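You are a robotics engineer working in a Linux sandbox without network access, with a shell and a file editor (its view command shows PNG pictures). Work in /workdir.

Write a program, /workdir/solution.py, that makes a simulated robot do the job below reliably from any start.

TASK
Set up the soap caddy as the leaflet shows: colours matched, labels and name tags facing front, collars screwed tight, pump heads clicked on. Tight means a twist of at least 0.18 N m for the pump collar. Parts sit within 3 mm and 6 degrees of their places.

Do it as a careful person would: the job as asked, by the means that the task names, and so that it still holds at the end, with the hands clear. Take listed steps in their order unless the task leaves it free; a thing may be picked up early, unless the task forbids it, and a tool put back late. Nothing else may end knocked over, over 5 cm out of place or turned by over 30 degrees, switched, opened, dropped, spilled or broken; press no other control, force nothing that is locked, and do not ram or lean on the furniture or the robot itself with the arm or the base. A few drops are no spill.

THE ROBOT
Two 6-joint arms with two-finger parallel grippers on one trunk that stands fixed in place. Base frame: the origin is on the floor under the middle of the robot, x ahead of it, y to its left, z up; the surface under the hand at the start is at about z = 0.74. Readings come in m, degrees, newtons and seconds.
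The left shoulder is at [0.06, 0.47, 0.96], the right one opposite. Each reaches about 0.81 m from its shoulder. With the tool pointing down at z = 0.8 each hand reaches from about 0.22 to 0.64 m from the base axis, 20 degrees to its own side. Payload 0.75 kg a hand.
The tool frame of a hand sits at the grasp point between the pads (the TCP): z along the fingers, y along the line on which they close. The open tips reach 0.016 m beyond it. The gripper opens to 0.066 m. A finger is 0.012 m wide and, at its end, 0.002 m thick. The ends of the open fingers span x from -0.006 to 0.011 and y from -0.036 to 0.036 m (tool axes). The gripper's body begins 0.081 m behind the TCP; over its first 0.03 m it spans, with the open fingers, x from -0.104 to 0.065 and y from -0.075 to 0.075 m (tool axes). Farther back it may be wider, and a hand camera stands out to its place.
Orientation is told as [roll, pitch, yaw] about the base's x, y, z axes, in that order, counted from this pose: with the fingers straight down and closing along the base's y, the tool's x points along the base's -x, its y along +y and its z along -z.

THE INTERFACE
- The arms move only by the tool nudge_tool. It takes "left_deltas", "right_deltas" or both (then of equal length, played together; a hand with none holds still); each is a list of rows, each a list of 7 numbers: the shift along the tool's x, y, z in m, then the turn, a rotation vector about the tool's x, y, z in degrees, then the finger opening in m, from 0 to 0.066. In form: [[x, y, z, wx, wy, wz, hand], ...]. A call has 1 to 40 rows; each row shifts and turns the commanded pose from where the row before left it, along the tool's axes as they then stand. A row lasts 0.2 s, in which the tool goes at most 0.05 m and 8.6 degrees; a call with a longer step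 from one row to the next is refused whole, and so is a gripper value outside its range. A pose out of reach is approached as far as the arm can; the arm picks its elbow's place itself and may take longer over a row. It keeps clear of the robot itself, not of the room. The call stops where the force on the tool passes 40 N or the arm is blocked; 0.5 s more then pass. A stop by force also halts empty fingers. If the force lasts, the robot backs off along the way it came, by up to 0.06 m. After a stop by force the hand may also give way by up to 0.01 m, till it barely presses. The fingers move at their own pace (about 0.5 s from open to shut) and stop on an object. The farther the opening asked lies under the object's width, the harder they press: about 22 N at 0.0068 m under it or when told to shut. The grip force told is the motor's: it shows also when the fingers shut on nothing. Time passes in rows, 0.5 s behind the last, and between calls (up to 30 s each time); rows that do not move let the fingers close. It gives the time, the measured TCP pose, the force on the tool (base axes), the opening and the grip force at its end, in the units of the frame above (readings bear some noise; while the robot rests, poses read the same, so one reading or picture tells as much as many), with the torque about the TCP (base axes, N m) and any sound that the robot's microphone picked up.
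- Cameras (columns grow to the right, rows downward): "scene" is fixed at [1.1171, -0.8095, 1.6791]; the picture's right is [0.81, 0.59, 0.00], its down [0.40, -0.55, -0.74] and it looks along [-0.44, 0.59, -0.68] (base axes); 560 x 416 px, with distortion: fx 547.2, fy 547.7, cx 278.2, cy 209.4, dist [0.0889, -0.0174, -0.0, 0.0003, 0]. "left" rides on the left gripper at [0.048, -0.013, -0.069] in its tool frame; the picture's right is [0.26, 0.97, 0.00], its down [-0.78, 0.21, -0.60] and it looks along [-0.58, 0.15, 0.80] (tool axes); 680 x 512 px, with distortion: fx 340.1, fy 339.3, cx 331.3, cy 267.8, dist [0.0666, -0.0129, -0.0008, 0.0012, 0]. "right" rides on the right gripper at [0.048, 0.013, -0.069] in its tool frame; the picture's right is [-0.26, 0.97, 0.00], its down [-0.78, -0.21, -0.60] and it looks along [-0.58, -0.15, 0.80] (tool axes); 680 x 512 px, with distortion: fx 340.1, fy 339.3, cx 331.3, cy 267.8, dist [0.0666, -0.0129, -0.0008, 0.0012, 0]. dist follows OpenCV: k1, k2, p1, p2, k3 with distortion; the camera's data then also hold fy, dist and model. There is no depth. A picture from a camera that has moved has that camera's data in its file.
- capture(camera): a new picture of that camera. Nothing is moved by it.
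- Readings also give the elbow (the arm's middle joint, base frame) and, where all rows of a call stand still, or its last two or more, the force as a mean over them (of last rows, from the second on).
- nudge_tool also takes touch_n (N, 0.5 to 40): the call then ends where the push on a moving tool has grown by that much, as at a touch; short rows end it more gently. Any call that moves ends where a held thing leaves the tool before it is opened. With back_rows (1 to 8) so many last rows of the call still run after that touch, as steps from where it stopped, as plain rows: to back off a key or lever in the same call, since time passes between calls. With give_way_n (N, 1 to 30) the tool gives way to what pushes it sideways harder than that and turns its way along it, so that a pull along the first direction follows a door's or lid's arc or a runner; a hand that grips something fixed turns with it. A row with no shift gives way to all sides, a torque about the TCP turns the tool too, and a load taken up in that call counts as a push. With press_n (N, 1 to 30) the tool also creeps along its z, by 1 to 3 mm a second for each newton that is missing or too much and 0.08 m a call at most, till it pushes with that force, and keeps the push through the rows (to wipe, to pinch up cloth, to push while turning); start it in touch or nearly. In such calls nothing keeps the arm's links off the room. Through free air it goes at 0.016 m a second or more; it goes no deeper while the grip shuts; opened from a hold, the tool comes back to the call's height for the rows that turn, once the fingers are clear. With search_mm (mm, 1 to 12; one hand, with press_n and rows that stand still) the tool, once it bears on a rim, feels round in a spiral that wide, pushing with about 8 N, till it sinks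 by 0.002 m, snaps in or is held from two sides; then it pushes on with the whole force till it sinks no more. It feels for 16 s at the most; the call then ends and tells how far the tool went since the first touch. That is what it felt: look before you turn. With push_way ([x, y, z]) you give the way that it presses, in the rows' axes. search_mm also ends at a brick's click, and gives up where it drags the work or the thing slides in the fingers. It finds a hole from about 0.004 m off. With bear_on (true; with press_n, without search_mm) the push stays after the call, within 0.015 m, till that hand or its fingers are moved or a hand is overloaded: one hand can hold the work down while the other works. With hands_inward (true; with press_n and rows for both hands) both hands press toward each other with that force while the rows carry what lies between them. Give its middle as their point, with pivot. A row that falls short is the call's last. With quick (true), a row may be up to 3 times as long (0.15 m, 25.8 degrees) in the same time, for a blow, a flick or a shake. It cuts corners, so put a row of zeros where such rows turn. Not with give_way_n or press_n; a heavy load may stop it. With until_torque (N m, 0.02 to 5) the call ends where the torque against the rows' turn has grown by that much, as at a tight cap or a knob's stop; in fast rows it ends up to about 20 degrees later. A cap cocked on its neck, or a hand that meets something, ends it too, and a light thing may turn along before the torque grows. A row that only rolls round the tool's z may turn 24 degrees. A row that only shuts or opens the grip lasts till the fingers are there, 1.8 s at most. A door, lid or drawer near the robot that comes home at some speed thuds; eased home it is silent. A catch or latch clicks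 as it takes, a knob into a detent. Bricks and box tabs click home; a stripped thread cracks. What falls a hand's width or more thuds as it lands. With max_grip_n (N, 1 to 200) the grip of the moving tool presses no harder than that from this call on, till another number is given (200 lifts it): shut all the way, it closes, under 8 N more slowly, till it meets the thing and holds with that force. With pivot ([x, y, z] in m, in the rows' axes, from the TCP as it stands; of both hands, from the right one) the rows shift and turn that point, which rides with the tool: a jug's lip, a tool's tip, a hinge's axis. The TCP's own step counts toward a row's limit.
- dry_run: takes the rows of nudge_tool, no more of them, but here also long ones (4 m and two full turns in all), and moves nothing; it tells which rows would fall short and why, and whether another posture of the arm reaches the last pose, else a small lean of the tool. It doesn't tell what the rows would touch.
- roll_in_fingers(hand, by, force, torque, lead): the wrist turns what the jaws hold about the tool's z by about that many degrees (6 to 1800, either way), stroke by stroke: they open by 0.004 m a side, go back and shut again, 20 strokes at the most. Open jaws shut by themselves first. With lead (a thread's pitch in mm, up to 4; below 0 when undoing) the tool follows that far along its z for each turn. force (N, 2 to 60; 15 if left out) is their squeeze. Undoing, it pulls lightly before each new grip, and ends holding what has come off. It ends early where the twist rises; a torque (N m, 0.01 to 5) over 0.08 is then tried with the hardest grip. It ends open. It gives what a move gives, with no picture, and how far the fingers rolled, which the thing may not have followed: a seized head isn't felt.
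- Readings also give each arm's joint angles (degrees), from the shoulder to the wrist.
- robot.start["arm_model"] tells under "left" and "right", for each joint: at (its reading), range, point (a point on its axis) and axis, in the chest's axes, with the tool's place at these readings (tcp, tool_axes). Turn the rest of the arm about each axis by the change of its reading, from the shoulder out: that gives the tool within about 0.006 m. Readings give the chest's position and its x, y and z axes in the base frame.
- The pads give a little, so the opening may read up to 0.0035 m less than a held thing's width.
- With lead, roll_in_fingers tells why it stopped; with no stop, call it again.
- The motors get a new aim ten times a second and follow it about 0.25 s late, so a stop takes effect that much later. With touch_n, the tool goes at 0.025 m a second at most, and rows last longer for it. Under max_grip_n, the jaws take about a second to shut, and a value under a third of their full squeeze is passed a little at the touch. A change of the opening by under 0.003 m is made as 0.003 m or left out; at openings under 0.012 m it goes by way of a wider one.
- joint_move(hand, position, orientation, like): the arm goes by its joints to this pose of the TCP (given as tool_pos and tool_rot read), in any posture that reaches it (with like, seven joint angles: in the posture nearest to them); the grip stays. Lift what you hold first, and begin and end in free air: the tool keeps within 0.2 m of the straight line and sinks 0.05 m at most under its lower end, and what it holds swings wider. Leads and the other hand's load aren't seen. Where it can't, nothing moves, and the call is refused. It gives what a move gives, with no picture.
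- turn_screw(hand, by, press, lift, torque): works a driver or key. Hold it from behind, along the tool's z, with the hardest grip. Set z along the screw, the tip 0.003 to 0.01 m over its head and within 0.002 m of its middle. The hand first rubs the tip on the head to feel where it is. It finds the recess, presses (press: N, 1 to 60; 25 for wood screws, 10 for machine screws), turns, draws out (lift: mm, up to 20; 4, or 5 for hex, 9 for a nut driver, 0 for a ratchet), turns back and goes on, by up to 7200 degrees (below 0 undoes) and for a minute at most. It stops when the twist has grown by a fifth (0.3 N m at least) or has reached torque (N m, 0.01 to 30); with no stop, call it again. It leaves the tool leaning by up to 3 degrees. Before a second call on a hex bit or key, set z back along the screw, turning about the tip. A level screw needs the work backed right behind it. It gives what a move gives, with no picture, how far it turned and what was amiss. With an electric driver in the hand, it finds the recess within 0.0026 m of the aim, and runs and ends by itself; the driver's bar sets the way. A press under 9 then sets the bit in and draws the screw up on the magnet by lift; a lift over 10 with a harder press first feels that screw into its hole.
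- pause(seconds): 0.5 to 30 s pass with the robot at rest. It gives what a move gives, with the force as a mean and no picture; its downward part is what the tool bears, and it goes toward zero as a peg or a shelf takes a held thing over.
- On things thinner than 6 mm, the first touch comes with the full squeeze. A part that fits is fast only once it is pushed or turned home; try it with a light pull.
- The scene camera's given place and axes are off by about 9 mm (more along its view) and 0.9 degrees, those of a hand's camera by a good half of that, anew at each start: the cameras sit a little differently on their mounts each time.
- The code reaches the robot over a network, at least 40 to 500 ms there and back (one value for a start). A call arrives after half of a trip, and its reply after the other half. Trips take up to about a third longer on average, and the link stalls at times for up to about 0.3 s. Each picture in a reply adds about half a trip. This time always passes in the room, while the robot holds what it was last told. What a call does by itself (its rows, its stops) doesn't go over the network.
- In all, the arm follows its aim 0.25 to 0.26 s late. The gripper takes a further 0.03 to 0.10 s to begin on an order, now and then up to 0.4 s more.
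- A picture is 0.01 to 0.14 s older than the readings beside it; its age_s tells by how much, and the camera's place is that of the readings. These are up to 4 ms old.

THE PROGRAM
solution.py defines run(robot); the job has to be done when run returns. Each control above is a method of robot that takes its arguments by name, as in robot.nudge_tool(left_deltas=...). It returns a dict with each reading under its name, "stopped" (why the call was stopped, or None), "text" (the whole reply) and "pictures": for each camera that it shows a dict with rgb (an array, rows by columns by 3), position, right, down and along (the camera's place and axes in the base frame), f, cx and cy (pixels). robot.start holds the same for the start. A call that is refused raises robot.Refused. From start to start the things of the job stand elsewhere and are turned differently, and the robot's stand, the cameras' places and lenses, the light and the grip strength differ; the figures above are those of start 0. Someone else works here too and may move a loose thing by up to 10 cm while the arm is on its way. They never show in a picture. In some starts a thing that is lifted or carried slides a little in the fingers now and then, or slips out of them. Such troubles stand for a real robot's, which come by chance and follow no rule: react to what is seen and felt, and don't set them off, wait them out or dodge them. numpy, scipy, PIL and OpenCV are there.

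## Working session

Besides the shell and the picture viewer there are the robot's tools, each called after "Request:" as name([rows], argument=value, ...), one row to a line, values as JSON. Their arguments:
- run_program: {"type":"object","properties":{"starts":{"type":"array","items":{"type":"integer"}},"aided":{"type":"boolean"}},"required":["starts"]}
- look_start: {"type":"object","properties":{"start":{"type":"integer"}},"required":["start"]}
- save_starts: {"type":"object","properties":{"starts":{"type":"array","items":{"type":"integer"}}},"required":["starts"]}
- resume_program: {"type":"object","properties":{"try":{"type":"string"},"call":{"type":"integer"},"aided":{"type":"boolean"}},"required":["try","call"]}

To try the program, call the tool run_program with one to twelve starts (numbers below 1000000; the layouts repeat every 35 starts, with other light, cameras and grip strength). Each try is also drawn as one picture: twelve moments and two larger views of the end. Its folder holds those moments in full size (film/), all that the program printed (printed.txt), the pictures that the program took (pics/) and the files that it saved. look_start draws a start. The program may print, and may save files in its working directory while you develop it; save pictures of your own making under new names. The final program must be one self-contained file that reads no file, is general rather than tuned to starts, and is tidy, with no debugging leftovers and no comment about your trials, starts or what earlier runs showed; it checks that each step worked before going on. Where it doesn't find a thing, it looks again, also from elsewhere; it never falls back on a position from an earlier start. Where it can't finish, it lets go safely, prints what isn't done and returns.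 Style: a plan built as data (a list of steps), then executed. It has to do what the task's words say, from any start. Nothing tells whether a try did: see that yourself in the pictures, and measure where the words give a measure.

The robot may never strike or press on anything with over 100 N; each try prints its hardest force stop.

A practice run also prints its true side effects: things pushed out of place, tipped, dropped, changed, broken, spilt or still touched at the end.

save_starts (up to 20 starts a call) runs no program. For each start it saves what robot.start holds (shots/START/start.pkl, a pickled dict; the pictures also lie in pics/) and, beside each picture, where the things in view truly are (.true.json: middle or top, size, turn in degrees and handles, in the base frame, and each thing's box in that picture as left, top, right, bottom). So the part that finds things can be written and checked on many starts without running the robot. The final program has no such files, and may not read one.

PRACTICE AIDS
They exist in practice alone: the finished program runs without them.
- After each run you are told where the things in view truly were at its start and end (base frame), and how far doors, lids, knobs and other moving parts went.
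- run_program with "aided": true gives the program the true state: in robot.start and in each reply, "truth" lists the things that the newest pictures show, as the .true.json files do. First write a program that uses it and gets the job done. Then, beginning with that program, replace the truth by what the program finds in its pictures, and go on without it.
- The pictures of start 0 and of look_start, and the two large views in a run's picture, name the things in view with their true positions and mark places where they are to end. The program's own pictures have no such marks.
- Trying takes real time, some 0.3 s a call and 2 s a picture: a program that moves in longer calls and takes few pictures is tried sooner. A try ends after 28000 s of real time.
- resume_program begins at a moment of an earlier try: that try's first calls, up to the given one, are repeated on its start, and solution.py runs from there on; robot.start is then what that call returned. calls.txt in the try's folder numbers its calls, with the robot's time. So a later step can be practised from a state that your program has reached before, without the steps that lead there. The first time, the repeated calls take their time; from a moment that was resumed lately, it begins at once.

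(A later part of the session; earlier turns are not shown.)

```bash
cd /workdir/runs; ls | tail -30; for d in 050* 051*; do echo "## $d"; grep -a -E "TROUBLE|review|FAILED|DONE" $d/log.txt | cut -c1-150 | uniq -c | head -8; done
```

```text
048_start52
048_start65
048_start68
049_start52
050_start100
050_start103
050_start38
050_start40
050_start43
050_start45
050_start54
050_start57
050_start58
050_start63
050_start66
050_start87
051_start100
051_start103
051_start104
051_start40
051_start43
051_start54
051_start57
051_start58
051_start63
051_start66
051_start82
051_start92
052_start54
999_off
## 050_start100
      1 TROUBLE put the purple name tag into its slot : the purple tag is not where it was 99
      1 TROUBLE put the teal name tag into its slot : the teal tag is not where it was 258
      1 TROUBLE stand the orange bottle in its pocket : no clear route for the right arm 388
      1 TROUBLE stand the orange bottle in its pocket : no clear route for the right arm 392
      1 TROUBLE stand the orange bottle in its pocket : no clear route for the right arm 395
      1 TROUBLE stand the orange bottle in its pocket : no clear route for the right arm 398
      1 FAILED stand the orange bottle in its pocket no clear route for the right arm
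## 050_start103
      1 TROUBLE put the teal name tag into its slot : the teal tag cannot be passed from hand to hand 245
      1 TROUBLE see that the orange lock clip sits right : the orange clip is not where it was 964
      1    review orange clip
      1 FAILED see that the orange lock clip sits right not found: orange clip
## 050_start38
      1 DONE call 854 t 1726.3 cpu 233
## 050_start40
      1 TROUBLE click a head onto the orange bottle : the head does not click on 722
      1 TROUBLE click a head onto the orange bottle : the right arm was held up: stopped (right hand): the force on the tool passed its limit at 40 N (the rea
      1 TROUBLE click a head onto the orange bottle : the right arm was held up: stopped (right hand): the force on the tool passed its limit at 42 N (the rea
      1 TROUBLE click a head onto the orange bottle : the right arm was held up: stopped (right hand): the force on the tool passed its limit at 43 N (the rea
      1 FAILED click a head onto the orange bottle the right arm was held up: stopped (right hand): the force on the tool passed its limit at 43 N (the readin
## 050_start43
      1 TROUBLE put the purple name tag into its slot : no clear route for the left arm 107
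      1 TROUBLE put the purple name tag into its slot : no clear route for the left arm 111
      1 TROUBLE slide the purple lock clip on : the orange bottle is not where it was 787
      1    review caddy
      1 TROUBLE slide the purple lock clip on : the teal bottle is not where it was 799
      1    review caddy
      1 FAILED slide the purple lock clip on not found: caddy
## 050_start45
      1 TROUBLE stand the purple bottle in its pocket : the purple bottle is not where it was 157
      1    review purple bottle
      1 TROUBLE see that the teal lock clip sits right : the teal clip is not where it was 719
      1    review teal clip
      1 DONE call 837 t 1628.6 cpu 238
## 050_start54
      1 TROUBLE put a pump into the orange bottle : the pump is not where it was 394
      1    review pump
      1 TROUBLE click a head onto the teal bottle : the head is not where it was 838
      1    review head
      1 TROUBLE click a head onto the teal bottle : the right arm was held up: stopped (right hand): the force on the tool passed its limit at 41 N (the readi
      1 TROUBLE click a head onto the teal bottle : the right arm was held up: stopped (right hand): the force on the tool passed its limit at 42 N (the readi
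      3 TROUBLE see that the teal bottle's head faces front : the right arm was held up: stopped (right hand): the force on the tool passed its limit at 40 N 
      1 TROUBLE see that the teal bottle's head faces front : the right arm was held up: stopped (right hand): the force on the tool passed its limit at 44 N 
## 050_start57
      1 TROUBLE put the purple name tag into its slot : no clear route for the left arm 67
      1 TROUBLE put the purple name tag into its slot : no clear route for the left arm 72
      1 TROUBLE put the purple name tag into its slot : no clear route for the left arm 76
      1 TROUBLE put the purple name tag into its slot : no clear route for the left arm 80
      1 FAILED put the purple name tag into its slot no clear route for the left arm
## 050_start58
      1 TROUBLE put a collar on the purple bottle : the purple bottle is not where it was 551
      1    review caddy
      1    review purple bottle
      1 TROUBLE put a collar on the purple bottle : no clear route for the right arm 558
      1    review purple bottle
      1 FAILED put a collar on the purple bottle not found: purple bottle
## 050_start63
      1 TROUBLE stand the purple bottle in its pocket : the purple bottle is not where it was 262
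      1    review purple bottle
      1 TROUBLE stand the purple bottle in its pocket : the purple bottle is not where it was 272
      1    review purple bottle
      1 TROUBLE stand the purple bottle in its pocket : the purple bottle does not go into its place 326
      1 TROUBLE stand the purple bottle in its pocket : the purple bottle does not go into its place 368
      1 FAILED stand the purple bottle in its pocket the purple bottle does not go into its place
## 050_start66
      1 TROUBLE clear the way to the purple tag : the teal bottle slipped out of the fingers 49
      1    review teal bottle
      1 TROUBLE clear the way to the purple tag : the teal bottle is not where it was 60
      1    review teal bottle
      1 TROUBLE put a pump into the teal bottle : the pump does not go into its place 449
      1 TROUBLE put a pump into the teal bottle : the pump slipped out of the fingers 460
      1    review pump
## 050_start87
      1 TROUBLE click a head onto the teal bottle : the right arm was held up: stopped (right hand): the force on the tool passed its limit at 41 N (the readi
      1 TROUBLE click a head onto the teal bottle : the right arm was held up: stopped (right hand): the force on the tool passed its limit at 40 N (the readi
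      1 TROUBLE click a head onto the teal bottle : the right arm was held up: stopped (right hand): the force on the tool passed its limit at 41 N (the readi
      1 TROUBLE see that the teal bottle's head faces front : the right arm was held up: stopped (right hand): the force on the tool passed its limit at 40 N 
      1 TROUBLE see that the teal bottle's head faces front : the right arm was held up: stopped (right hand): the force on the tool passed its limit at 42 N 
      1 TROUBLE see that the teal bottle's head faces front : the right arm was held up: stopped (right hand): the force on the tool passed its limit at 40 N 
      1 DONE call 968 t 1789.2 cpu 255
## 051_start100
      1 TROUBLE slide the purple lock clip on : the purple clip cannot be brought to its place 736
      1 TROUBLE slide the purple lock clip on : the purple clip cannot be brought to its place 740
      1 TROUBLE slide the purple lock clip on : the purple clip cannot be brought to its place 743
      1 TROUBLE slide the purple lock clip on : the purple clip cannot be brought to its place 745
      1 TROUBLE slide the purple lock clip on : the purple clip cannot be brought to its place 749
      1 FAILED Could not slide the purple lock clip on: the purple clip cannot be brought to its place.
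      1 FAILED Not done: slide the purple lock clip on; slide the orange lock clip on; slide the teal lock clip on; see that the teal lock clip sits right; cl
      1 DONE call 754 t 1737.6 cpu 297
## 051_start103
      1 TROUBLE slide the purple lock clip on : the fingers did not get a proper hold of the purple clip 845
      1    review purple clip
      1 TROUBLE slide the purple lock clip on : the purple clip cannot be brought to its place 861
      1 TROUBLE slide the purple lock clip on : the purple clip cannot be brought to its place 863
      1 TROUBLE slide the purple lock clip on : the purple clip cannot be brought to its place 865
      1 TROUBLE slide the purple lock clip on : the purple clip cannot be brought to its place 867
      1 FAILED Could not slide the purple lock clip on: the purple clip cannot be brought to its place.
      1 FAILED Not done: slide the purple lock clip on; slide the orange lock clip on; slide the teal lock clip on; see that the teal lock clip sits right; cl
## 051_start104
      1    review collar
      1 TROUBLE put the teal name tag into its slot : the teal tag cannot be passed from hand to hand 310
      1 TROUBLE slide the purple lock clip on : the purple clip cannot be brought to its place 872
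      1 TROUBLE slide the purple lock clip on : the purple clip cannot be brought to its place 876
      1 TROUBLE slide the purple lock clip on : the purple clip cannot be brought to its place 878
      1 TROUBLE slide the purple lock clip on : the purple clip cannot be brought to its place 880
      1 TROUBLE slide the purple lock clip on : the purple clip cannot be brought to its place 882
      1 FAILED Could not slide the purple lock clip on: the purple clip cannot be brought to its place.
## 051_start40
      1 TROUBLE click a head onto the orange bottle : the head is not where it was 734
      1    review head
      1 TROUBLE click a head onto the orange bottle : the orange bottle is not where it was 786
      1    review caddy
      1 TROUBLE click a head onto the orange bottle : the orange bottle is not where it was 798
      1    review caddy
      1 TROUBLE click a head onto the orange bottle : the orange bottle is not where it was 811
      1    review caddy
## 051_start43
      1 TROUBLE slide the purple lock clip on : the purple clip cannot be brought to its place 793
      1 TROUBLE slide the purple lock clip on : the purple clip cannot be brought to its place 797
      1 TROUBLE slide the purple lock clip on : the purple clip cannot be brought to its place 800
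      1 TROUBLE slide the purple lock clip on : the purple clip cannot be brought to its place 803
      1 TROUBLE slide the purple lock clip on : the purple clip cannot be brought to its place 805
      1 FAILED Could not slide the purple lock clip on: the purple clip cannot be brought to its place.
      1 FAILED Not done: slide the purple lock clip on; slide the orange lock clip on; slide the teal lock clip on; see that the teal lock clip sits right; cl
      1 DONE call 809 t 1575.3 cpu 241
## 051_start54
      2    review purple tag
      1 TROUBLE click a head onto the teal bottle : the head does not click on 1009
      1 TROUBLE click a head onto the teal bottle : the head does not click on 1023
      1 TROUBLE click a head onto the teal bottle : the head does not click on 1040
      1 TROUBLE click a head onto the teal bottle : the head does not click on 1058
      1 TROUBLE click a head onto the teal bottle : the head does not click on 1072
      1 FAILED Could not click a head onto the teal bottle: the head does not click on.
      1 FAILED Not done: click a head onto the teal bottle; see that the orange lock clip sits right; click a head onto the orange bottle; see that the purple
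## 051_start57
      1 TROUBLE put a collar on the teal bottle : the collar is not where it was 479
      1    review collar
      1 TROUBLE put a collar on the teal bottle : the collar cannot be brought to its place 491
      1 TROUBLE put a collar on the teal bottle : the collar cannot be brought to its place 493
      1 TROUBLE put a collar on the teal bottle : the collar cannot be brought to its place 495
      1 TROUBLE put a collar on the teal bottle : the collar cannot be brought to its place 497
      1 FAILED Could not put a collar on the teal bottle: the collar cannot be brought to its place.
      1 FAILED Not done: put a collar on the teal bottle; screw the teal bottle's collar tight; put a collar on the orange bottle; screw the orange bottle's c
## 051_start58
      1 TROUBLE click a head onto the teal bottle : the head cannot be brought to its place 771
      1 TROUBLE click a head onto the teal bottle : the head cannot be brought to its place 773
      1 TROUBLE click a head onto the teal bottle : the head cannot be brought to its place 775
      1 TROUBLE click a head onto the teal bottle : the head cannot be brought to its place 777
      1 TROUBLE click a head onto the teal bottle : the head cannot be brought to its place 779
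      1 FAILED Could not click a head onto the teal bottle: the head cannot be brought to its place.
      1 FAILED Not done: click a head onto the teal bottle; see that the orange lock clip sits right; click a head onto the orange bottle; see that the purple
      1 DONE call 783 t 1522.7 cpu 231
## 051_start63
      1 TROUBLE slide the purple lock clip on : the orange bottle is not where it was 732
      1    review caddy
      1    review orange bottle
      1 FAILED Could not slide the purple lock clip on: not found: orange bottle.
      5 TROUBLE CRASH take the hands away Traceback (most recent call last):
      1 FAILED Not done: slide the purple lock clip on; slide the orange lock clip on; slide the teal lock clip on; see that the teal lock clip sits right; cl
      1 DONE call 819 t 1677.2 cpu 290
## 051_start66
      1 TROUBLE see that the orange lock clip sits right : the orange clip does not sit as it should 955
      1 DONE call 1029 t 2102.6 cpu 270
## 051_start82
      1 TROUBLE slide the purple lock clip on : the purple clip is not where it was 603
      1    review purple clip
      1 TROUBLE see that the orange lock clip sits right : the orange clip does not sit as it should 789
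      1 DONE call 868 t 1868.3 cpu 258
## 051_start92
      1 TROUBLE slide the orange lock clip on : the orange clip is not where it was 797
      1    review orange clip
      1 TROUBLE slide the orange lock clip on : the orange clip cannot be brought to its place 809
      1 TROUBLE slide the orange lock clip on : the orange clip cannot be brought to its place 811
      1 TROUBLE slide the orange lock clip on : the orange clip cannot be brought to its place 813
      1 TROUBLE slide the orange lock clip on : the orange clip cannot be brought to its place 815
      1 FAILED Could not slide the orange lock clip on: the orange clip cannot be brought to its place.
      1 FAILED Not done: slide the orange lock clip on; slide the teal lock clip on; see that the teal lock clip sits right; click a head onto the teal bottle
```

```bash
cd /workdir/tmp; cat lg.sh m.py; grep -a -n -B14 "TROUBLE click a head onto the orange bottle : the orange bottle is not where it was 786" ../runs/051_start40/log.txt | cut -c1-220; grep -a -B10 -A22 "TROUBLE slide the purple lock clip on : the orange bottle is not" ../runs/051_start63/log.txt | cut -c1-220
```

```text
#!/bin/bash
# lg.sh RUN 'from regex' 'to regex' [width] [max lines]
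awk -v a="$2" -v b="$3" '!on&&$0~a{on=1;print;next} on{print; if($0~b) exit}' /workdir/runs/$1/log.txt | grep -av "   hit\|^SAVED" | sed -E 's/\[ +/[/g; s/  +/ /g; s/truth-belief/tb/' | cut -c1-${4:-170} | head -${5:-60}
import sys,cv2,numpy as np
r=sys.argv[1]; ims=[cv2.imread(f'/workdir/runs/{r}/o{int(k):03d}.jpg') for k in sys.argv[2:]]
n=2 if len(ims)<=4 else 3
while len(ims)%n: ims.append(0*ims[0])
im=np.vstack([np.hstack(ims[i:i+n]) for i in range(0,len(ims),n)]); s=min(1,1500/im.shape[1]); cv2.imwrite('/workdir/tmp/a.png',cv2.resize(im,None,fx=s,fy=s,interpolation=cv2.INTER_AREA))
482-   look 238 grasp tool [ 0.17 -0.17  0.15 -0.06 -0.05  0.01] l  0.1s
483-   look 239 held [np.float64(0.93), np.float64(0.88), np.float64(0.85), np.float64(0.89)] [-0.24  0.04 -0.12  0.48  0.46  1.87]
484-   look 240 held [np.float64(0.86), np.float64(0.82), np.float64(0.8), np.float64(0.86)] [-0.17  0.04 -0.08 -0.66  0.95  0.61]
485-   look 241 sighted tool [ 0.2  -0.19  0.43 -0.04 -0.06 -0.03] l  0.1s
486-== head left lean 30 az 106 down w23.6 cost 0.71 [-55.85   4.64 145.36] passes 0
487-   look 242 sighted tool [ 0.62  0.8  -0.23  0.12 -0.08  0.09] l caddy:0.53 0.1s
488-   look 243 sighted tool [ 0.19  0.3  -0.09  0.07 -0.05 -0.01] l caddy:0.71 0.1s
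489-   look 244 grasp tool [ 0.13 -0.1   0.21  0.05 -0.09 -0.07] l caddy:0.73 0.1s
490-   look 245 held [np.float64(0.88), np.float64(0.83), np.float64(0.77), np.float64(0.87)] [-0.16  0.22 -0.33 -0.22 -0.44  0.09]
491-   look 247 held2 [np.float64(0.68), np.float64(0.62), np.float64(0.2), np.float64(0.74)] [ 0.18  0.17 -0.37  0.54  1.61  1.11]
492-   look 248 line_up tool [ 0.27  0.13 -0.25  0.01 -0.01  0.  ] l caddy:0.97 orange bottle:0.22 head:0.76 0.8s
493-      own [-1.33  0.36 22.24  0.43 -0.22 -0.02] [ 0.21  0.24 -0.48  0.32  1.25  1.34] truth-belief [ 0.99 -1.01  0.77]
494-   look 249 line_up tool [-0.43 -0.04 -0.11 -0.03 -0.01  0.12] r caddy:0.80 head:0.84 0.4s
495-      obs [-1.34  0.36 22.28  0.66  1.17 -0.11] [ 0.21  0.24 -0.51  0.47  2.65  1.36] truth-belief [ 0.78 -0.91  1.06]
496:TROUBLE click a head onto the orange bottle : the orange bottle is not where it was 786
== purple clip right lean 42 az 212 down w25.5 cost 10.58 [-51.42 -41.83 132.65] passes 0
   look 226 sighted tool [ 0.35 -0.37  0.11  0.28  0.13 -0.24] r  0.1s
   look 227 sighted tool [-0.01  0.02 -0.16  0.07  0.01 -0.04] r  0.1s
   look 228 grasp tool [ 0.1   0.01 -0.09  0.02 -0.07  0.  ] r  0.1s
   look 229 held [np.float64(0.78), np.float64(0.76), np.float64(0.7), np.float64(0.79)] [-0.43 -0.38  0.92 -0.27  0.45  0.23]
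   look 231 held2 [np.float64(0.86), np.float64(0.8), np.float64(0.73), np.float64(0.88)] [ 0.3  -0.15 -0.53 -0.07  0.58  0.13]
   look 232 line_up tool [-0.07  0.01 -0.15  0.11  0.12 -0.14] r pump:0.21 caddy:0.01 orange bottle:0.16 teal tag:0.28 orange tag:0.04 purple clip:0.58 collar:0.14 0.8s
      own [26.32 -1.4  -2.4  -0.2   1.22 -0.45] [ 0.25 -0.19 -0.56 -0.02  0.94  0.15] truth-belief [ 0.82  0.25 -0.11]
   look 233 line_up tool [ 0.    0.01 -0.07  0.07 -0.07 -0.02] l caddy:0.73 orange bottle:0.21 collar:0.28 purple clip:1.00 0.5s
      obs [26.23 -1.46 -2.72 -0.14  1.11 -0.61] [ 0.53 -0.19 -0.41  0.09  0.83  0.29] truth-belief [0.93 0.29 0.22]
TROUBLE slide the purple lock clip on : the orange bottle is not where it was 732
   review caddy
   look 234 locate tool [ 0.21  0.24  0.25  0.1  -0.06  0.13] l caddy:0.74 orange bottle:0.45 0.3s
   review orange bottle
   look 235 locate tool [ 0.13 -0.41 -0.09 -0.03  0.    0.09] l caddy:0.70 0.3s
   look 236 locate tool [-0.26 -0.19 -0.38  0.03 -0.01 -0.08] l caddy:0.70 purple clip:0.95 0.4s
   look 237 survey tool [-0.01  0.39 -0.17  0.13 -0.05 -0.07] l tray:1.00 tray:0.72 leaflet:0.67 pump:0.43 caddy:0.63 purple clip:0.98 0.6s
   look 238 survey tool [-0.38 -0.49  0.15 -0.09  0.1  -0.03] l tray:0.99 tray:0.75 leaflet:0.68 caddy:0.63 purple clip:0.98 0.4s
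   look 239 survey tool [ 0.25  0.   -0.15  0.04 -0.06  0.05] l tray:0.97 tray:0.86 leaflet:0.80 pump:0.35 caddy:0.65 purple clip:0.90 0.5s
      hit orange bottle 0.26 0.16 [-88.93  80.67   0.  ] -4
      hit orange bottle 0.23 0.0 [-125.    -79.02    0.  ] -45
      hit orange bottle 0.22 0.0 [-164.   -106.02    0.  ] -30
      hit orange bottle 0.22 0.0 [-143.   -142.02    0.  ] 15
      hit orange bottle 0.26 0.09 [-85.75  90.44  -0.  ] 19
      hit orange bottle 0.23 0.0 [-122.    -76.02    0.  ] -45
      hit orange bottle 0.22 0.0 [-164.   -103.02    0.  ] -30
      hit orange bottle 0.21 0.0 [-131.   -202.02    0.  ] -15
      hit orange bottle 0.25 0.0 [-218.    -67.02    0.  ] -45
      hit orange bottle 0.24 0.0 [-122.   -124.02    0.  ] -30
      hit orange bottle 0.2 0.0 [-149.    -13.02    0.  ] 30
      hit orange bottle 0.2 0.0 [-179.     73.98    0.  ] 0
   look 243 survey tool [-0.18  0.49 -0.28  0.06  0.05  0.05] l tray:0.92 tray:0.71 leaflet:0.91 rack:0.72 pump:0.48 caddy:0.71 purple clip:0.95 0.3s
   look 244 survey tool [ 0.04 -0.02 -0.41  0.   -0.05  0.05] l tray:1.00 tray:1.00 leaflet:1.00 pump:0.31 caddy:0.70 purple clip:0.88 0.5s
```

```bash
cd /workdir; cat dev/b_pic.py dev/c_belief.py
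```

```text
# ---------------------------------------------------------------------- pictures

BRIGHT = np.array([1.0, 0.0, 0.0])


class View:
    """A picture and its lens, prepared for measuring edges."""

    def __init__(self, picture):
        self.rgb = np.ascontiguousarray(picture["rgb"])
        self.size = np.array(self.rgb.shape[1::-1])
        self.focal = np.array([picture["f"], picture.get("fy", picture["f"])])
        self.centre = np.array([picture["cx"], picture["cy"]])
        self.dist = np.array(picture.get("dist", np.zeros(5)), float)
        u, _, v = np.linalg.svd(np.array([picture["right"], picture["down"], picture["along"]]).T)
        self.stated = pose(1000 * np.array(picture["position"]), u @ v)
        log = np.log(cv2.GaussianBlur(self.rgb.astype(np.float32), (0, 0), 0.7) + 30)
        red, green, blue = log.transpose(2, 0, 1)
        self.tones = np.dstack([(red + green + blue) / 3, red - green, blue - green])
        self.slopes = {}

    def project(self, points):
        """Pixels of points given in the camera's frame."""
        flat = np.clip(points[..., :2] / np.maximum(points[..., 2:], 0.1), -1.4, 1.4)
        x, y = flat[..., 0], flat[..., 1]
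        k1, k2, p1, p2, k3 = self.dist
        r2 = x * x + y * y
        gain = 1 + r2 * (k1 + r2 * (k2 + r2 * k3))
        return self.centre + self.focal * np.stack([x * gain + 2 * p1 * x * y + p2 * (r2 + 2 * x * x),
                                                    y * gain + p1 * (r2 + 2 * y * y) + 2 * p2 * x * y], -1)

    def rays(self, pixels):
        """Directions of pixels in the camera's frame."""
        matrix = np.array([[self.focal[0], 0, self.centre[0]], [0, self.focal[1], self.centre[1]], [0, 0, 1]])
        flat = cv2.undistortPoints(np.array(pixels, float).reshape(-1, 1, 2), matrix, self.dist).reshape(-1, 2)
        return np.c_[flat, np.ones(len(flat))]

    def shows(self, pixels, border=3):
        return ((pixels > border) & (pixels < self.size - 1 - border)).all(-1)

    def slope(self, blur):
        """Gradients of the three tones along columns and rows, at a scale."""
        if blur not in self.slopes:
            soft = cv2.GaussianBlur(self.tones, (0, 0), blur)
            self.slopes[blur] = [cv2.Sobel(soft, cv2.CV_32F, *order) * blur / 8 for order in ((1, 0), (0, 1))]
        return self.slopes[blur]


def sample(image, pixels):
    flat = pixels.reshape(-1, pixels.shape[-2], 2).astype(np.float32)
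    return cv2.remap(image, flat[..., 0], flat[..., 1], cv2.INTER_LINEAR,
                     borderMode=cv2.BORDER_REPLICATE).reshape(pixels.shape[:-1] + (3,))


def unscreened(points, screens):
    """Which points, in the camera's frame, lie behind none of the screens: shapes with frames and margins."""
    clear = np.ones(len(points), bool)
    if len(points) and screens:
        rays, middles = unit(points), np.array([carry(frame, shape.middle) for shape, frame, _ in screens])
        aside = np.sqrt(np.maximum((middles ** 2).sum(1) - np.maximum((rays @ middles.T).max(0), 0) ** 2, 0))
        for (shape, frame, margin), distance in zip(screens, aside):
            if distance < shape.radius + 3 and clear.any():
                back = inverse(frame)
                clear[clear] = ~shape.hides(carry(back, points[clear]), back[:3, 3], margin)
    return clear


class Outline:
    """Points on the edges of a shape that a view shows, with each edge's normal in the picture."""

    def __init__(self, view, shape, tone, frame, screens=(), spacing=4.0, border=3):
        """tone: in what the shape stands out, or None; frame: the shape in the camera's frame;
        screens: what may hide it."""
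        eye = inverse(frame)[:3, 3]
        sight = eye - shape.start
        front_a, front_b = (shape.face_a * sight).sum(1) > 0, (shape.face_b * sight).sum(1) > 0
        edge = np.flatnonzero((front_a != front_b) | (front_a & shape.is_line))
        ends = [view.project(carry(frame, corners[edge])) for corners in (shape.start, shape.end)]
        marks = np.floor(np.cumsum(np.r_[0.5, np.linalg.norm(ends[1] - ends[0], axis=1) / spacing])).astype(int)
        count = np.diff(marks)
        pick = np.repeat(np.arange(len(edge)), count)
        along = (np.arange(len(pick)) - marks[pick] + 0.5) / np.maximum(count[pick], 1)
        edge = edge[pick]
        run = (shape.end - shape.start)[edge]
        points = shape.start[edge] + along[:, None] * run
        seen = carry(frame, points)
        keep = (seen[:, 2] > 15) & view.shows(view.project(seen), border)
        keep[keep] = ~shape.hides(points[keep], eye, -0.2)
        is_rim = (front_a != front_b)[edge]
        outward = unit(np.cross(run, points - eye))
        bulge = np.where(shape.is_mark[edge, None], np.cross(run, shape.face_a[edge]),
                         (shape.face_a + shape.face_b)[edge])
        outward *= np.where((outward * bulge).sum(1) < 0, -1, 1)[:, None]
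        rim = keep & is_rim
        keep[rim] = ~shape.hides(eye + 3 * (points + 0.5 * outward - eye)[rim], eye, 0.0)
        keep[keep] = unscreened(seen[keep], screens)
        self.view, self.seen, self.origin = view, seen[keep], frame[:3, 3]
        self.pixels = view.project(self.seen)
        flow = np.stack([view.project(self.seen + 0.01 * axis) - self.pixels for axis in np.eye(3)], -1) / 0.01
        normals = unit(np.einsum("nij,nj->ni", flow, run[keep] @ frame[:3, :3].T))[:, ::-1] * [1, -1]
        gain = np.einsum("ni,nij,nj->n", normals, flow, outward[keep] @ frame[:3, :3].T)
        self.normals = normals * np.where(gain < 0, -1, 1)[:, None]
        turning = np.cross((self.seen - self.origin)[:, None], flow)
        turning -= shape.is_round[edge[keep], None, None] * (turning @ np.outer(frame[:3, 2], frame[:3, 2]))
        self.flow = np.concatenate([flow, turning], -1)
        self.pull = np.einsum("ni,nij->nj", self.normals, self.flow)
        self.tone = shape.sign[edge[keep], None] * BRIGHT
        if tone is not None:
            self.tone[is_rim[keep]] = tone

    def __len__(self):
        return len(self.seen)

    def strength(self, slope):
        """How well slopes of the tones (..., point, tone), taken outward, suit each edge."""
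        signed = np.maximum(-(slope * self.tone).sum(-1), 0)
        return np.where(self.tone.any(1), signed, np.sqrt((slope * slope).sum(-1)))

    def peaks(self, reach):
        """The edges found across each point: their offsets in pixels and their weights (else zero)."""
        lines = self.pixels + np.arange(-reach - 1, reach + 2)[:, None, None] * self.normals
        tangent = self.normals[:, ::-1] * [1, -1]
        tones = np.mean([sample(self.view.tones, lines + k * tangent) for k in (-2, -1, 0, 1, 2)], axis=0)
        strength = self.strength((tones[2:] - tones[:-2]) / 2).T
        left, mid, right = strength[:, :-2], strength[:, 1:-1], strength[:, 2:]
        found = (mid > left) & (mid >= right) & (mid > 0.012)
        shift = 0.5 * (left - right) / np.where(found, left - 2 * mid + right, -1)
        return (np.arange(1 - reach, reach) + np.where(found, shift, 0),
                np.where(found, mid * mid / (mid * mid + 0.04 ** 2), 0))

    def match(self, tolerance=1.5):
        """The share of the outline that the picture bears out."""
        if not len(self):
            return 0.0
        offsets, weights = self.peaks(4)
        return float((np.minimum(2 * weights, 1) * (np.abs(offsets) < tolerance)).max(1).mean())

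    def scores(self, pixels, blur):
        """How many of the outline's points lie on edges, for each of several sets of pixels."""
        across, down = (sample(image, pixels) for image in self.view.slope(blur))
        strength = self.strength(across * self.normals[:, :1] + down * self.normals[:, 1:])
        return (strength / (strength + 0.06) * self.view.shows(pixels)).sum(-1)


# ---------------------------------------------------------------------- what is known, and how well

SCREEN_MARGINS = {"caddy": -2.0, "tray": None, "holder": None}


class Belief:
    """The bodies whose poses are estimated, and the joint covariance of their errors."""

    def __init__(self):
        self.bodies, self.doubt = [], np.zeros((0, 0))

    def add(self, body, doubt):
        body.span = slice(len(self.doubt), len(self.doubt) + len(doubt))
        self.bodies.append(body)
        self.doubt = block_diag(self.doubt, doubt)

    def drop_from(self, body):
        """Forget a body and all that were added after it."""
        self.bodies, self.doubt = self.bodies[:self.bodies.index(body)], self.doubt[:body.span.start, :body.span.start]

    def keep(self):
        return self.doubt.copy(), [dict(vars(body)) for body in self.bodies]

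    def restore(self, kept):
        self.doubt = kept[0].copy()
        for body, state in zip(self.bodies, kept[1]):
            vars(body).update(state)

    def correct(self, step):
        for body in self.bodies:
            if step[body.span].any():
                body.correct(step[body.span])

    def rewrite(self, span, rows, noise):
        """Make a part of the errors a linear mix of all of them, plus fresh noise."""
        cross = rows @ self.doubt
        self.doubt[span], self.doubt[:, span] = cross, cross.T
        self.doubt[span, span] = cross @ rows.T + noise

    def measure(self, rows, misses, noise):
        """Take in measurements that are linear in the errors."""
        cross = self.doubt @ rows.T
        gain = np.linalg.solve(rows @ cross + noise, cross.T).T
        self.correct(gain @ misses)
        self.doubt -= gain @ cross.T
        self.doubt = (self.doubt + self.doubt.T) / 2


class Body:
    """Something with an estimated pose in the frame of its parent, or of the world if it has none."""

    def __init__(self, belief, parent, local, doubt, shape=None, tone=None):
        self.belief, self.parent, self.local, self.shape, self.tone = belief, parent, local, shape, tone
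        belief.add(self, doubt)

    @property
    def frame(self):
        return self.parent.frame @ self.local if self.parent else self.local

    def correct(self, step):
        self.local = shifted(self.local, step)

    def own_rows(self):
        return np.eye(6)

    def rows(self, point):
        """How the belief's errors shift a point of this body, and turn the body, in the world's axes."""
        rows = self.parent.rows(point) if self.parent else np.zeros((6, len(self.belief.doubt)))
        axes = np.kron(np.eye(2), self.parent.frame[:3, :3]) if self.parent else np.eye(6)
        rows[:, self.span] += lever(self.frame[:3, 3], point) @ axes @ self.own_rows()
        return rows

    def rows_against(self, other, point=None):
        """The same for the motion against another body or the world, in that body's axes."""
        point = self.frame[:3, 3] if point is None else point
        if other is None:
            return self.rows(point)
        return np.kron(np.eye(2), other.frame[:3, :3].T) @ (self.rows(point) - other.rows(point))

    def doubt_against(self, other):
        """How far, as a standard deviation, the body's outskirts may be off."""
        rows = self.rows_against(other, carry(self.frame, self.shape.middle))
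        rows[3:] *= 0.6 * self.shape.radius
        return np.sqrt(np.abs(np.linalg.eigvalsh(rows @ self.belief.doubt @ rows.T)[-1]))

    def attach(self, parent):
        """Let the body ride on another from now on, where it is."""
        self.belief.rewrite(self.span, self.rows_against(parent), 0.0)
        self.parent, self.local = parent, inverse(parent.frame) @ self.frame if parent else self.frame

    def put(self, parent, local, doubt):
        """Forget what was known of the body and start again."""
        self.parent, self.local = parent, local
        self.belief.rewrite(self.span, np.zeros((6, len(self.belief.doubt))), doubt)

    def loosen(self, doubt, centre=None):
        """The body may have moved about a point of its own: the doubt is in its parent's axes."""
        arm = np.eye(6) if centre is None else lever(carry(self.local, centre), self.local[:3, 3])
        self.belief.doubt[self.span, self.span] += arm @ doubt @ arm.T

    def rides_on(self, other):
        return self.parent is not None and (self.parent is other or self.parent.rides_on(other))


class Shot:
    """A view and the body of its camera; and the hands (with margins) and things that may hide others in it."""

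    def __init__(self, view, camera, hands=(), things=()):
        self.view, self.camera, self.hands, self.things = view, camera, hands, things

    def frozen(self):
        """The same shot with its camera and the hands left where they are now, to use when the arms have moved."""
        belief = self.camera.belief
        camera = Body(belief, self.camera, np.eye(4), spread(0, 0))
        camera.attach(None)
        hands = [(Body(belief, camera, inverse(camera.frame) @ hand.frame, np.zeros((0, 0)), hand.shape), margin)
                 for hand, margin in self.hands]
        return Shot(self.view, camera, hands, self.things)

    def screens(self, body):
        """The shapes that may hide a body, with their frames as the camera has them, and their margins."""
        back = inverse(self.camera.frame)
        others = [*self.hands, *[(thing, SCREEN_MARGINS.get(thing.kind, 0.4)) for thing in self.things if not thing.lost]]
        return [(other.shape, back @ other.frame, margin) for other, margin in others
                if other is not body and margin is not None]

    def may_show(self, body):
        middle = carry(inverse(self.camera.frame) @ body.frame, body.shape.middle)
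        half_view = self.view.size / 2 / self.view.focal
        return (np.abs(middle[:2]) - 1.1 * half_view * middle[2] < 1.5 * body.shape.radius).all()

    def outline(self, body, spacing=4.0):
        return Outline(self.view, body.shape, body.tone, inverse(self.camera.frame) @ body.frame, self.screens(body), spacing)

    def whole_outline(self, body, frame, spacing=4.0):
        """The outline of a body at a pose, also where it is hidden or beyond the picture's border."""
        return Outline(self.view, body.shape, body.tone, inverse(self.camera.frame) @ frame, (), spacing, -1e4)

    def share_shown(self, body):
        return len(self.outline(body)) / max(len(self.whole_outline(body, body.frame)), 1)

    def outlines(self, bodies, spacing):
        """The outlines that show, and how the belief's errors move their bodies before the camera."""
        found = [(self.outline(body, spacing=spacing), body) for body in bodies]
        return [(outline, body.rows_against(self.camera)) for outline, body in found if len(outline) >= 4]


def pixel_modes(belief, outlines):
    """The ways in which the belief lets outlines move, largest first: their sizes in pixels, and for one
    standard deviation of each the shifts of the pixels and the step of the belief."""
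    rows = np.vstack([moves for _, moves in outlines])
    cross = belief.doubt @ rows.T
    values, vectors = np.linalg.eigh(rows @ cross)
    values, vectors = values[values > 1e-10], vectors[:, values > 1e-10]
    root = vectors * np.sqrt(values)
    shifts = [outline.flow @ root[6 * k:6 * k + 6] for k, (outline, _) in enumerate(outlines)]
    flat = np.vstack(shifts).reshape(-1, len(values))
    powers, modes = np.linalg.eigh(2 * flat.T @ flat / len(flat))
    modes = modes[:, ::-1]
    return (np.sqrt(np.abs(powers[::-1])), [shift @ modes for shift in shifts],
            cross @ (vectors / np.sqrt(values)) @ modes)


def search(belief, shot, bodies):
    """Steps of the belief that lay the bodies' outlines on the picture, from a coarse grid: the best one,
    and if the grid is wide the next best peaks too. There are none if the doubt is too small to need them."""
    outlines = shot.outlines(bodies, 9.0 if len(bodies) > 1 else 5.0)
    sizes, shifts, steps = pixel_modes(belief, outlines) if outlines else (np.zeros(0), None, None)
    sizes = sizes[:3][sizes[:3] > 1.5]
    if not len(sizes):
        return []
    pitch = max(3.0, (np.prod(6 * sizes) / 8000) ** (1 / len(sizes)))
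    axes = [np.arange(-int(3 * s / pitch), int(3 * s / pitch) + 1) * pitch / s for s in sizes]
    grid = np.stack(np.meshgrid(*axes), -1).reshape(-1, len(sizes))
    grid = grid[(grid ** 2).sum(1) < 11]
    score = sum(outline.scores(outline.pixels + np.einsum("nim,gm->gni", shift[..., :len(sizes)], grid),
                               2.0 if pitch < 5 else 3.0) for (outline, _), shift in zip(outlines, shifts))
    score, peaks = score * (1 - 0.015 * (grid ** 2).sum(1)), []
    while len(peaks) < min(len(grid) / 600, 8) and score.max() > -1:
        peaks.append(grid[score.argmax()])
        score[np.linalg.norm((grid - peaks[-1]) * sizes, axis=1) < 12] = -1
    return [steps[:, :len(sizes)] @ peak for peak in peaks]


def adjust(belief, shot, bodies, widths, start=None):
    """Correct the belief till the bodies' outlines lie on the picture's edges.

    widths: how far off an edge may be, in pixels, round by round; start: a first step to begin from.
    """
    moved = np.zeros(len(belief.doubt)) if start is None else start
    belief.correct(moved)
    for width in widths:
        outlines = shot.outlines(bodies, 4.0 if width < 3 else 7.0)
        if not outlines:
            return
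        peaks = [outline.peaks(int(2.5 * width + 2)) for outline, _ in outlines]
        rows = np.vstack([moves for _, moves in outlines])
        cross = belief.doubt @ rows.T
        prior, so_far = rows @ cross, rows @ moved
        step = np.zeros(len(rows))
        for _ in range(5):
            normals, pulls = [], []
            for (outline, _), (offsets, weights), own in zip(outlines, peaks, step.reshape(-1, 6)):
                miss = offsets - (outline.pull @ own)[:, None]
                share = weights * np.exp(-0.5 * (miss / width) ** 2)
                share /= (share.sum(1, keepdims=True) + 0.15) * 3 * width ** 2
                normals.append(outline.pull.T @ (outline.pull * share.sum(1)[:, None]))
                pulls.append(outline.pull.T @ (share * offsets).sum(1))
            normal = block_diag(*normals)
            force = np.linalg.solve(np.eye(len(rows)) + normal @ prior, np.concatenate(pulls) + normal @ so_far)
            step = prior @ force - so_far
        belief.correct(cross @ force - moved)
        moved = cross @ force
    belief.doubt -= cross @ np.linalg.solve(2 * np.eye(len(rows)) + normal @ prior, normal @ cross.T)
    belief.doubt = (belief.doubt + belief.doubt.T) / 2


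def settle(belief, shot, bodies):
    """Correct the belief by a picture of some bodies, from the start that ends best. Returns their matches."""
    kept, fits = belief.keep(), []
    for start in search(belief, shot, bodies) or [None]:
        belief.restore(kept)
        adjust(belief, shot, bodies, (2.5, 1.6, 1.2, 1) if start is None else (5, 3, 2, 1.4, 1), start)
        outlines = [shot.outline(body) for body in bodies]
        matches = [outline.match() for outline in outlines]
        fits.append((np.average(matches, weights=[len(each) + 1 for each in outlines]), matches, belief.keep()))
    _, matches, best = max(fits, key=lambda fit: fit[0])
    belief.restore(best)
    return dict(zip(bodies, matches))
```

```bash
cd /workdir/tmp; python3 - <<'EOF'
import cv2,numpy as np
ims=[cv2.imread(f'/workdir/runs/051_start{r}/o{k}.jpg') for r,k in((40,248),(63,232),(63,233),(63,234))]
cv2.imwrite('a.png',np.vstack([np.hstack(ims[:2]),np.hstack(ims[2:])]))
EOF
```

```text
(no output)
```

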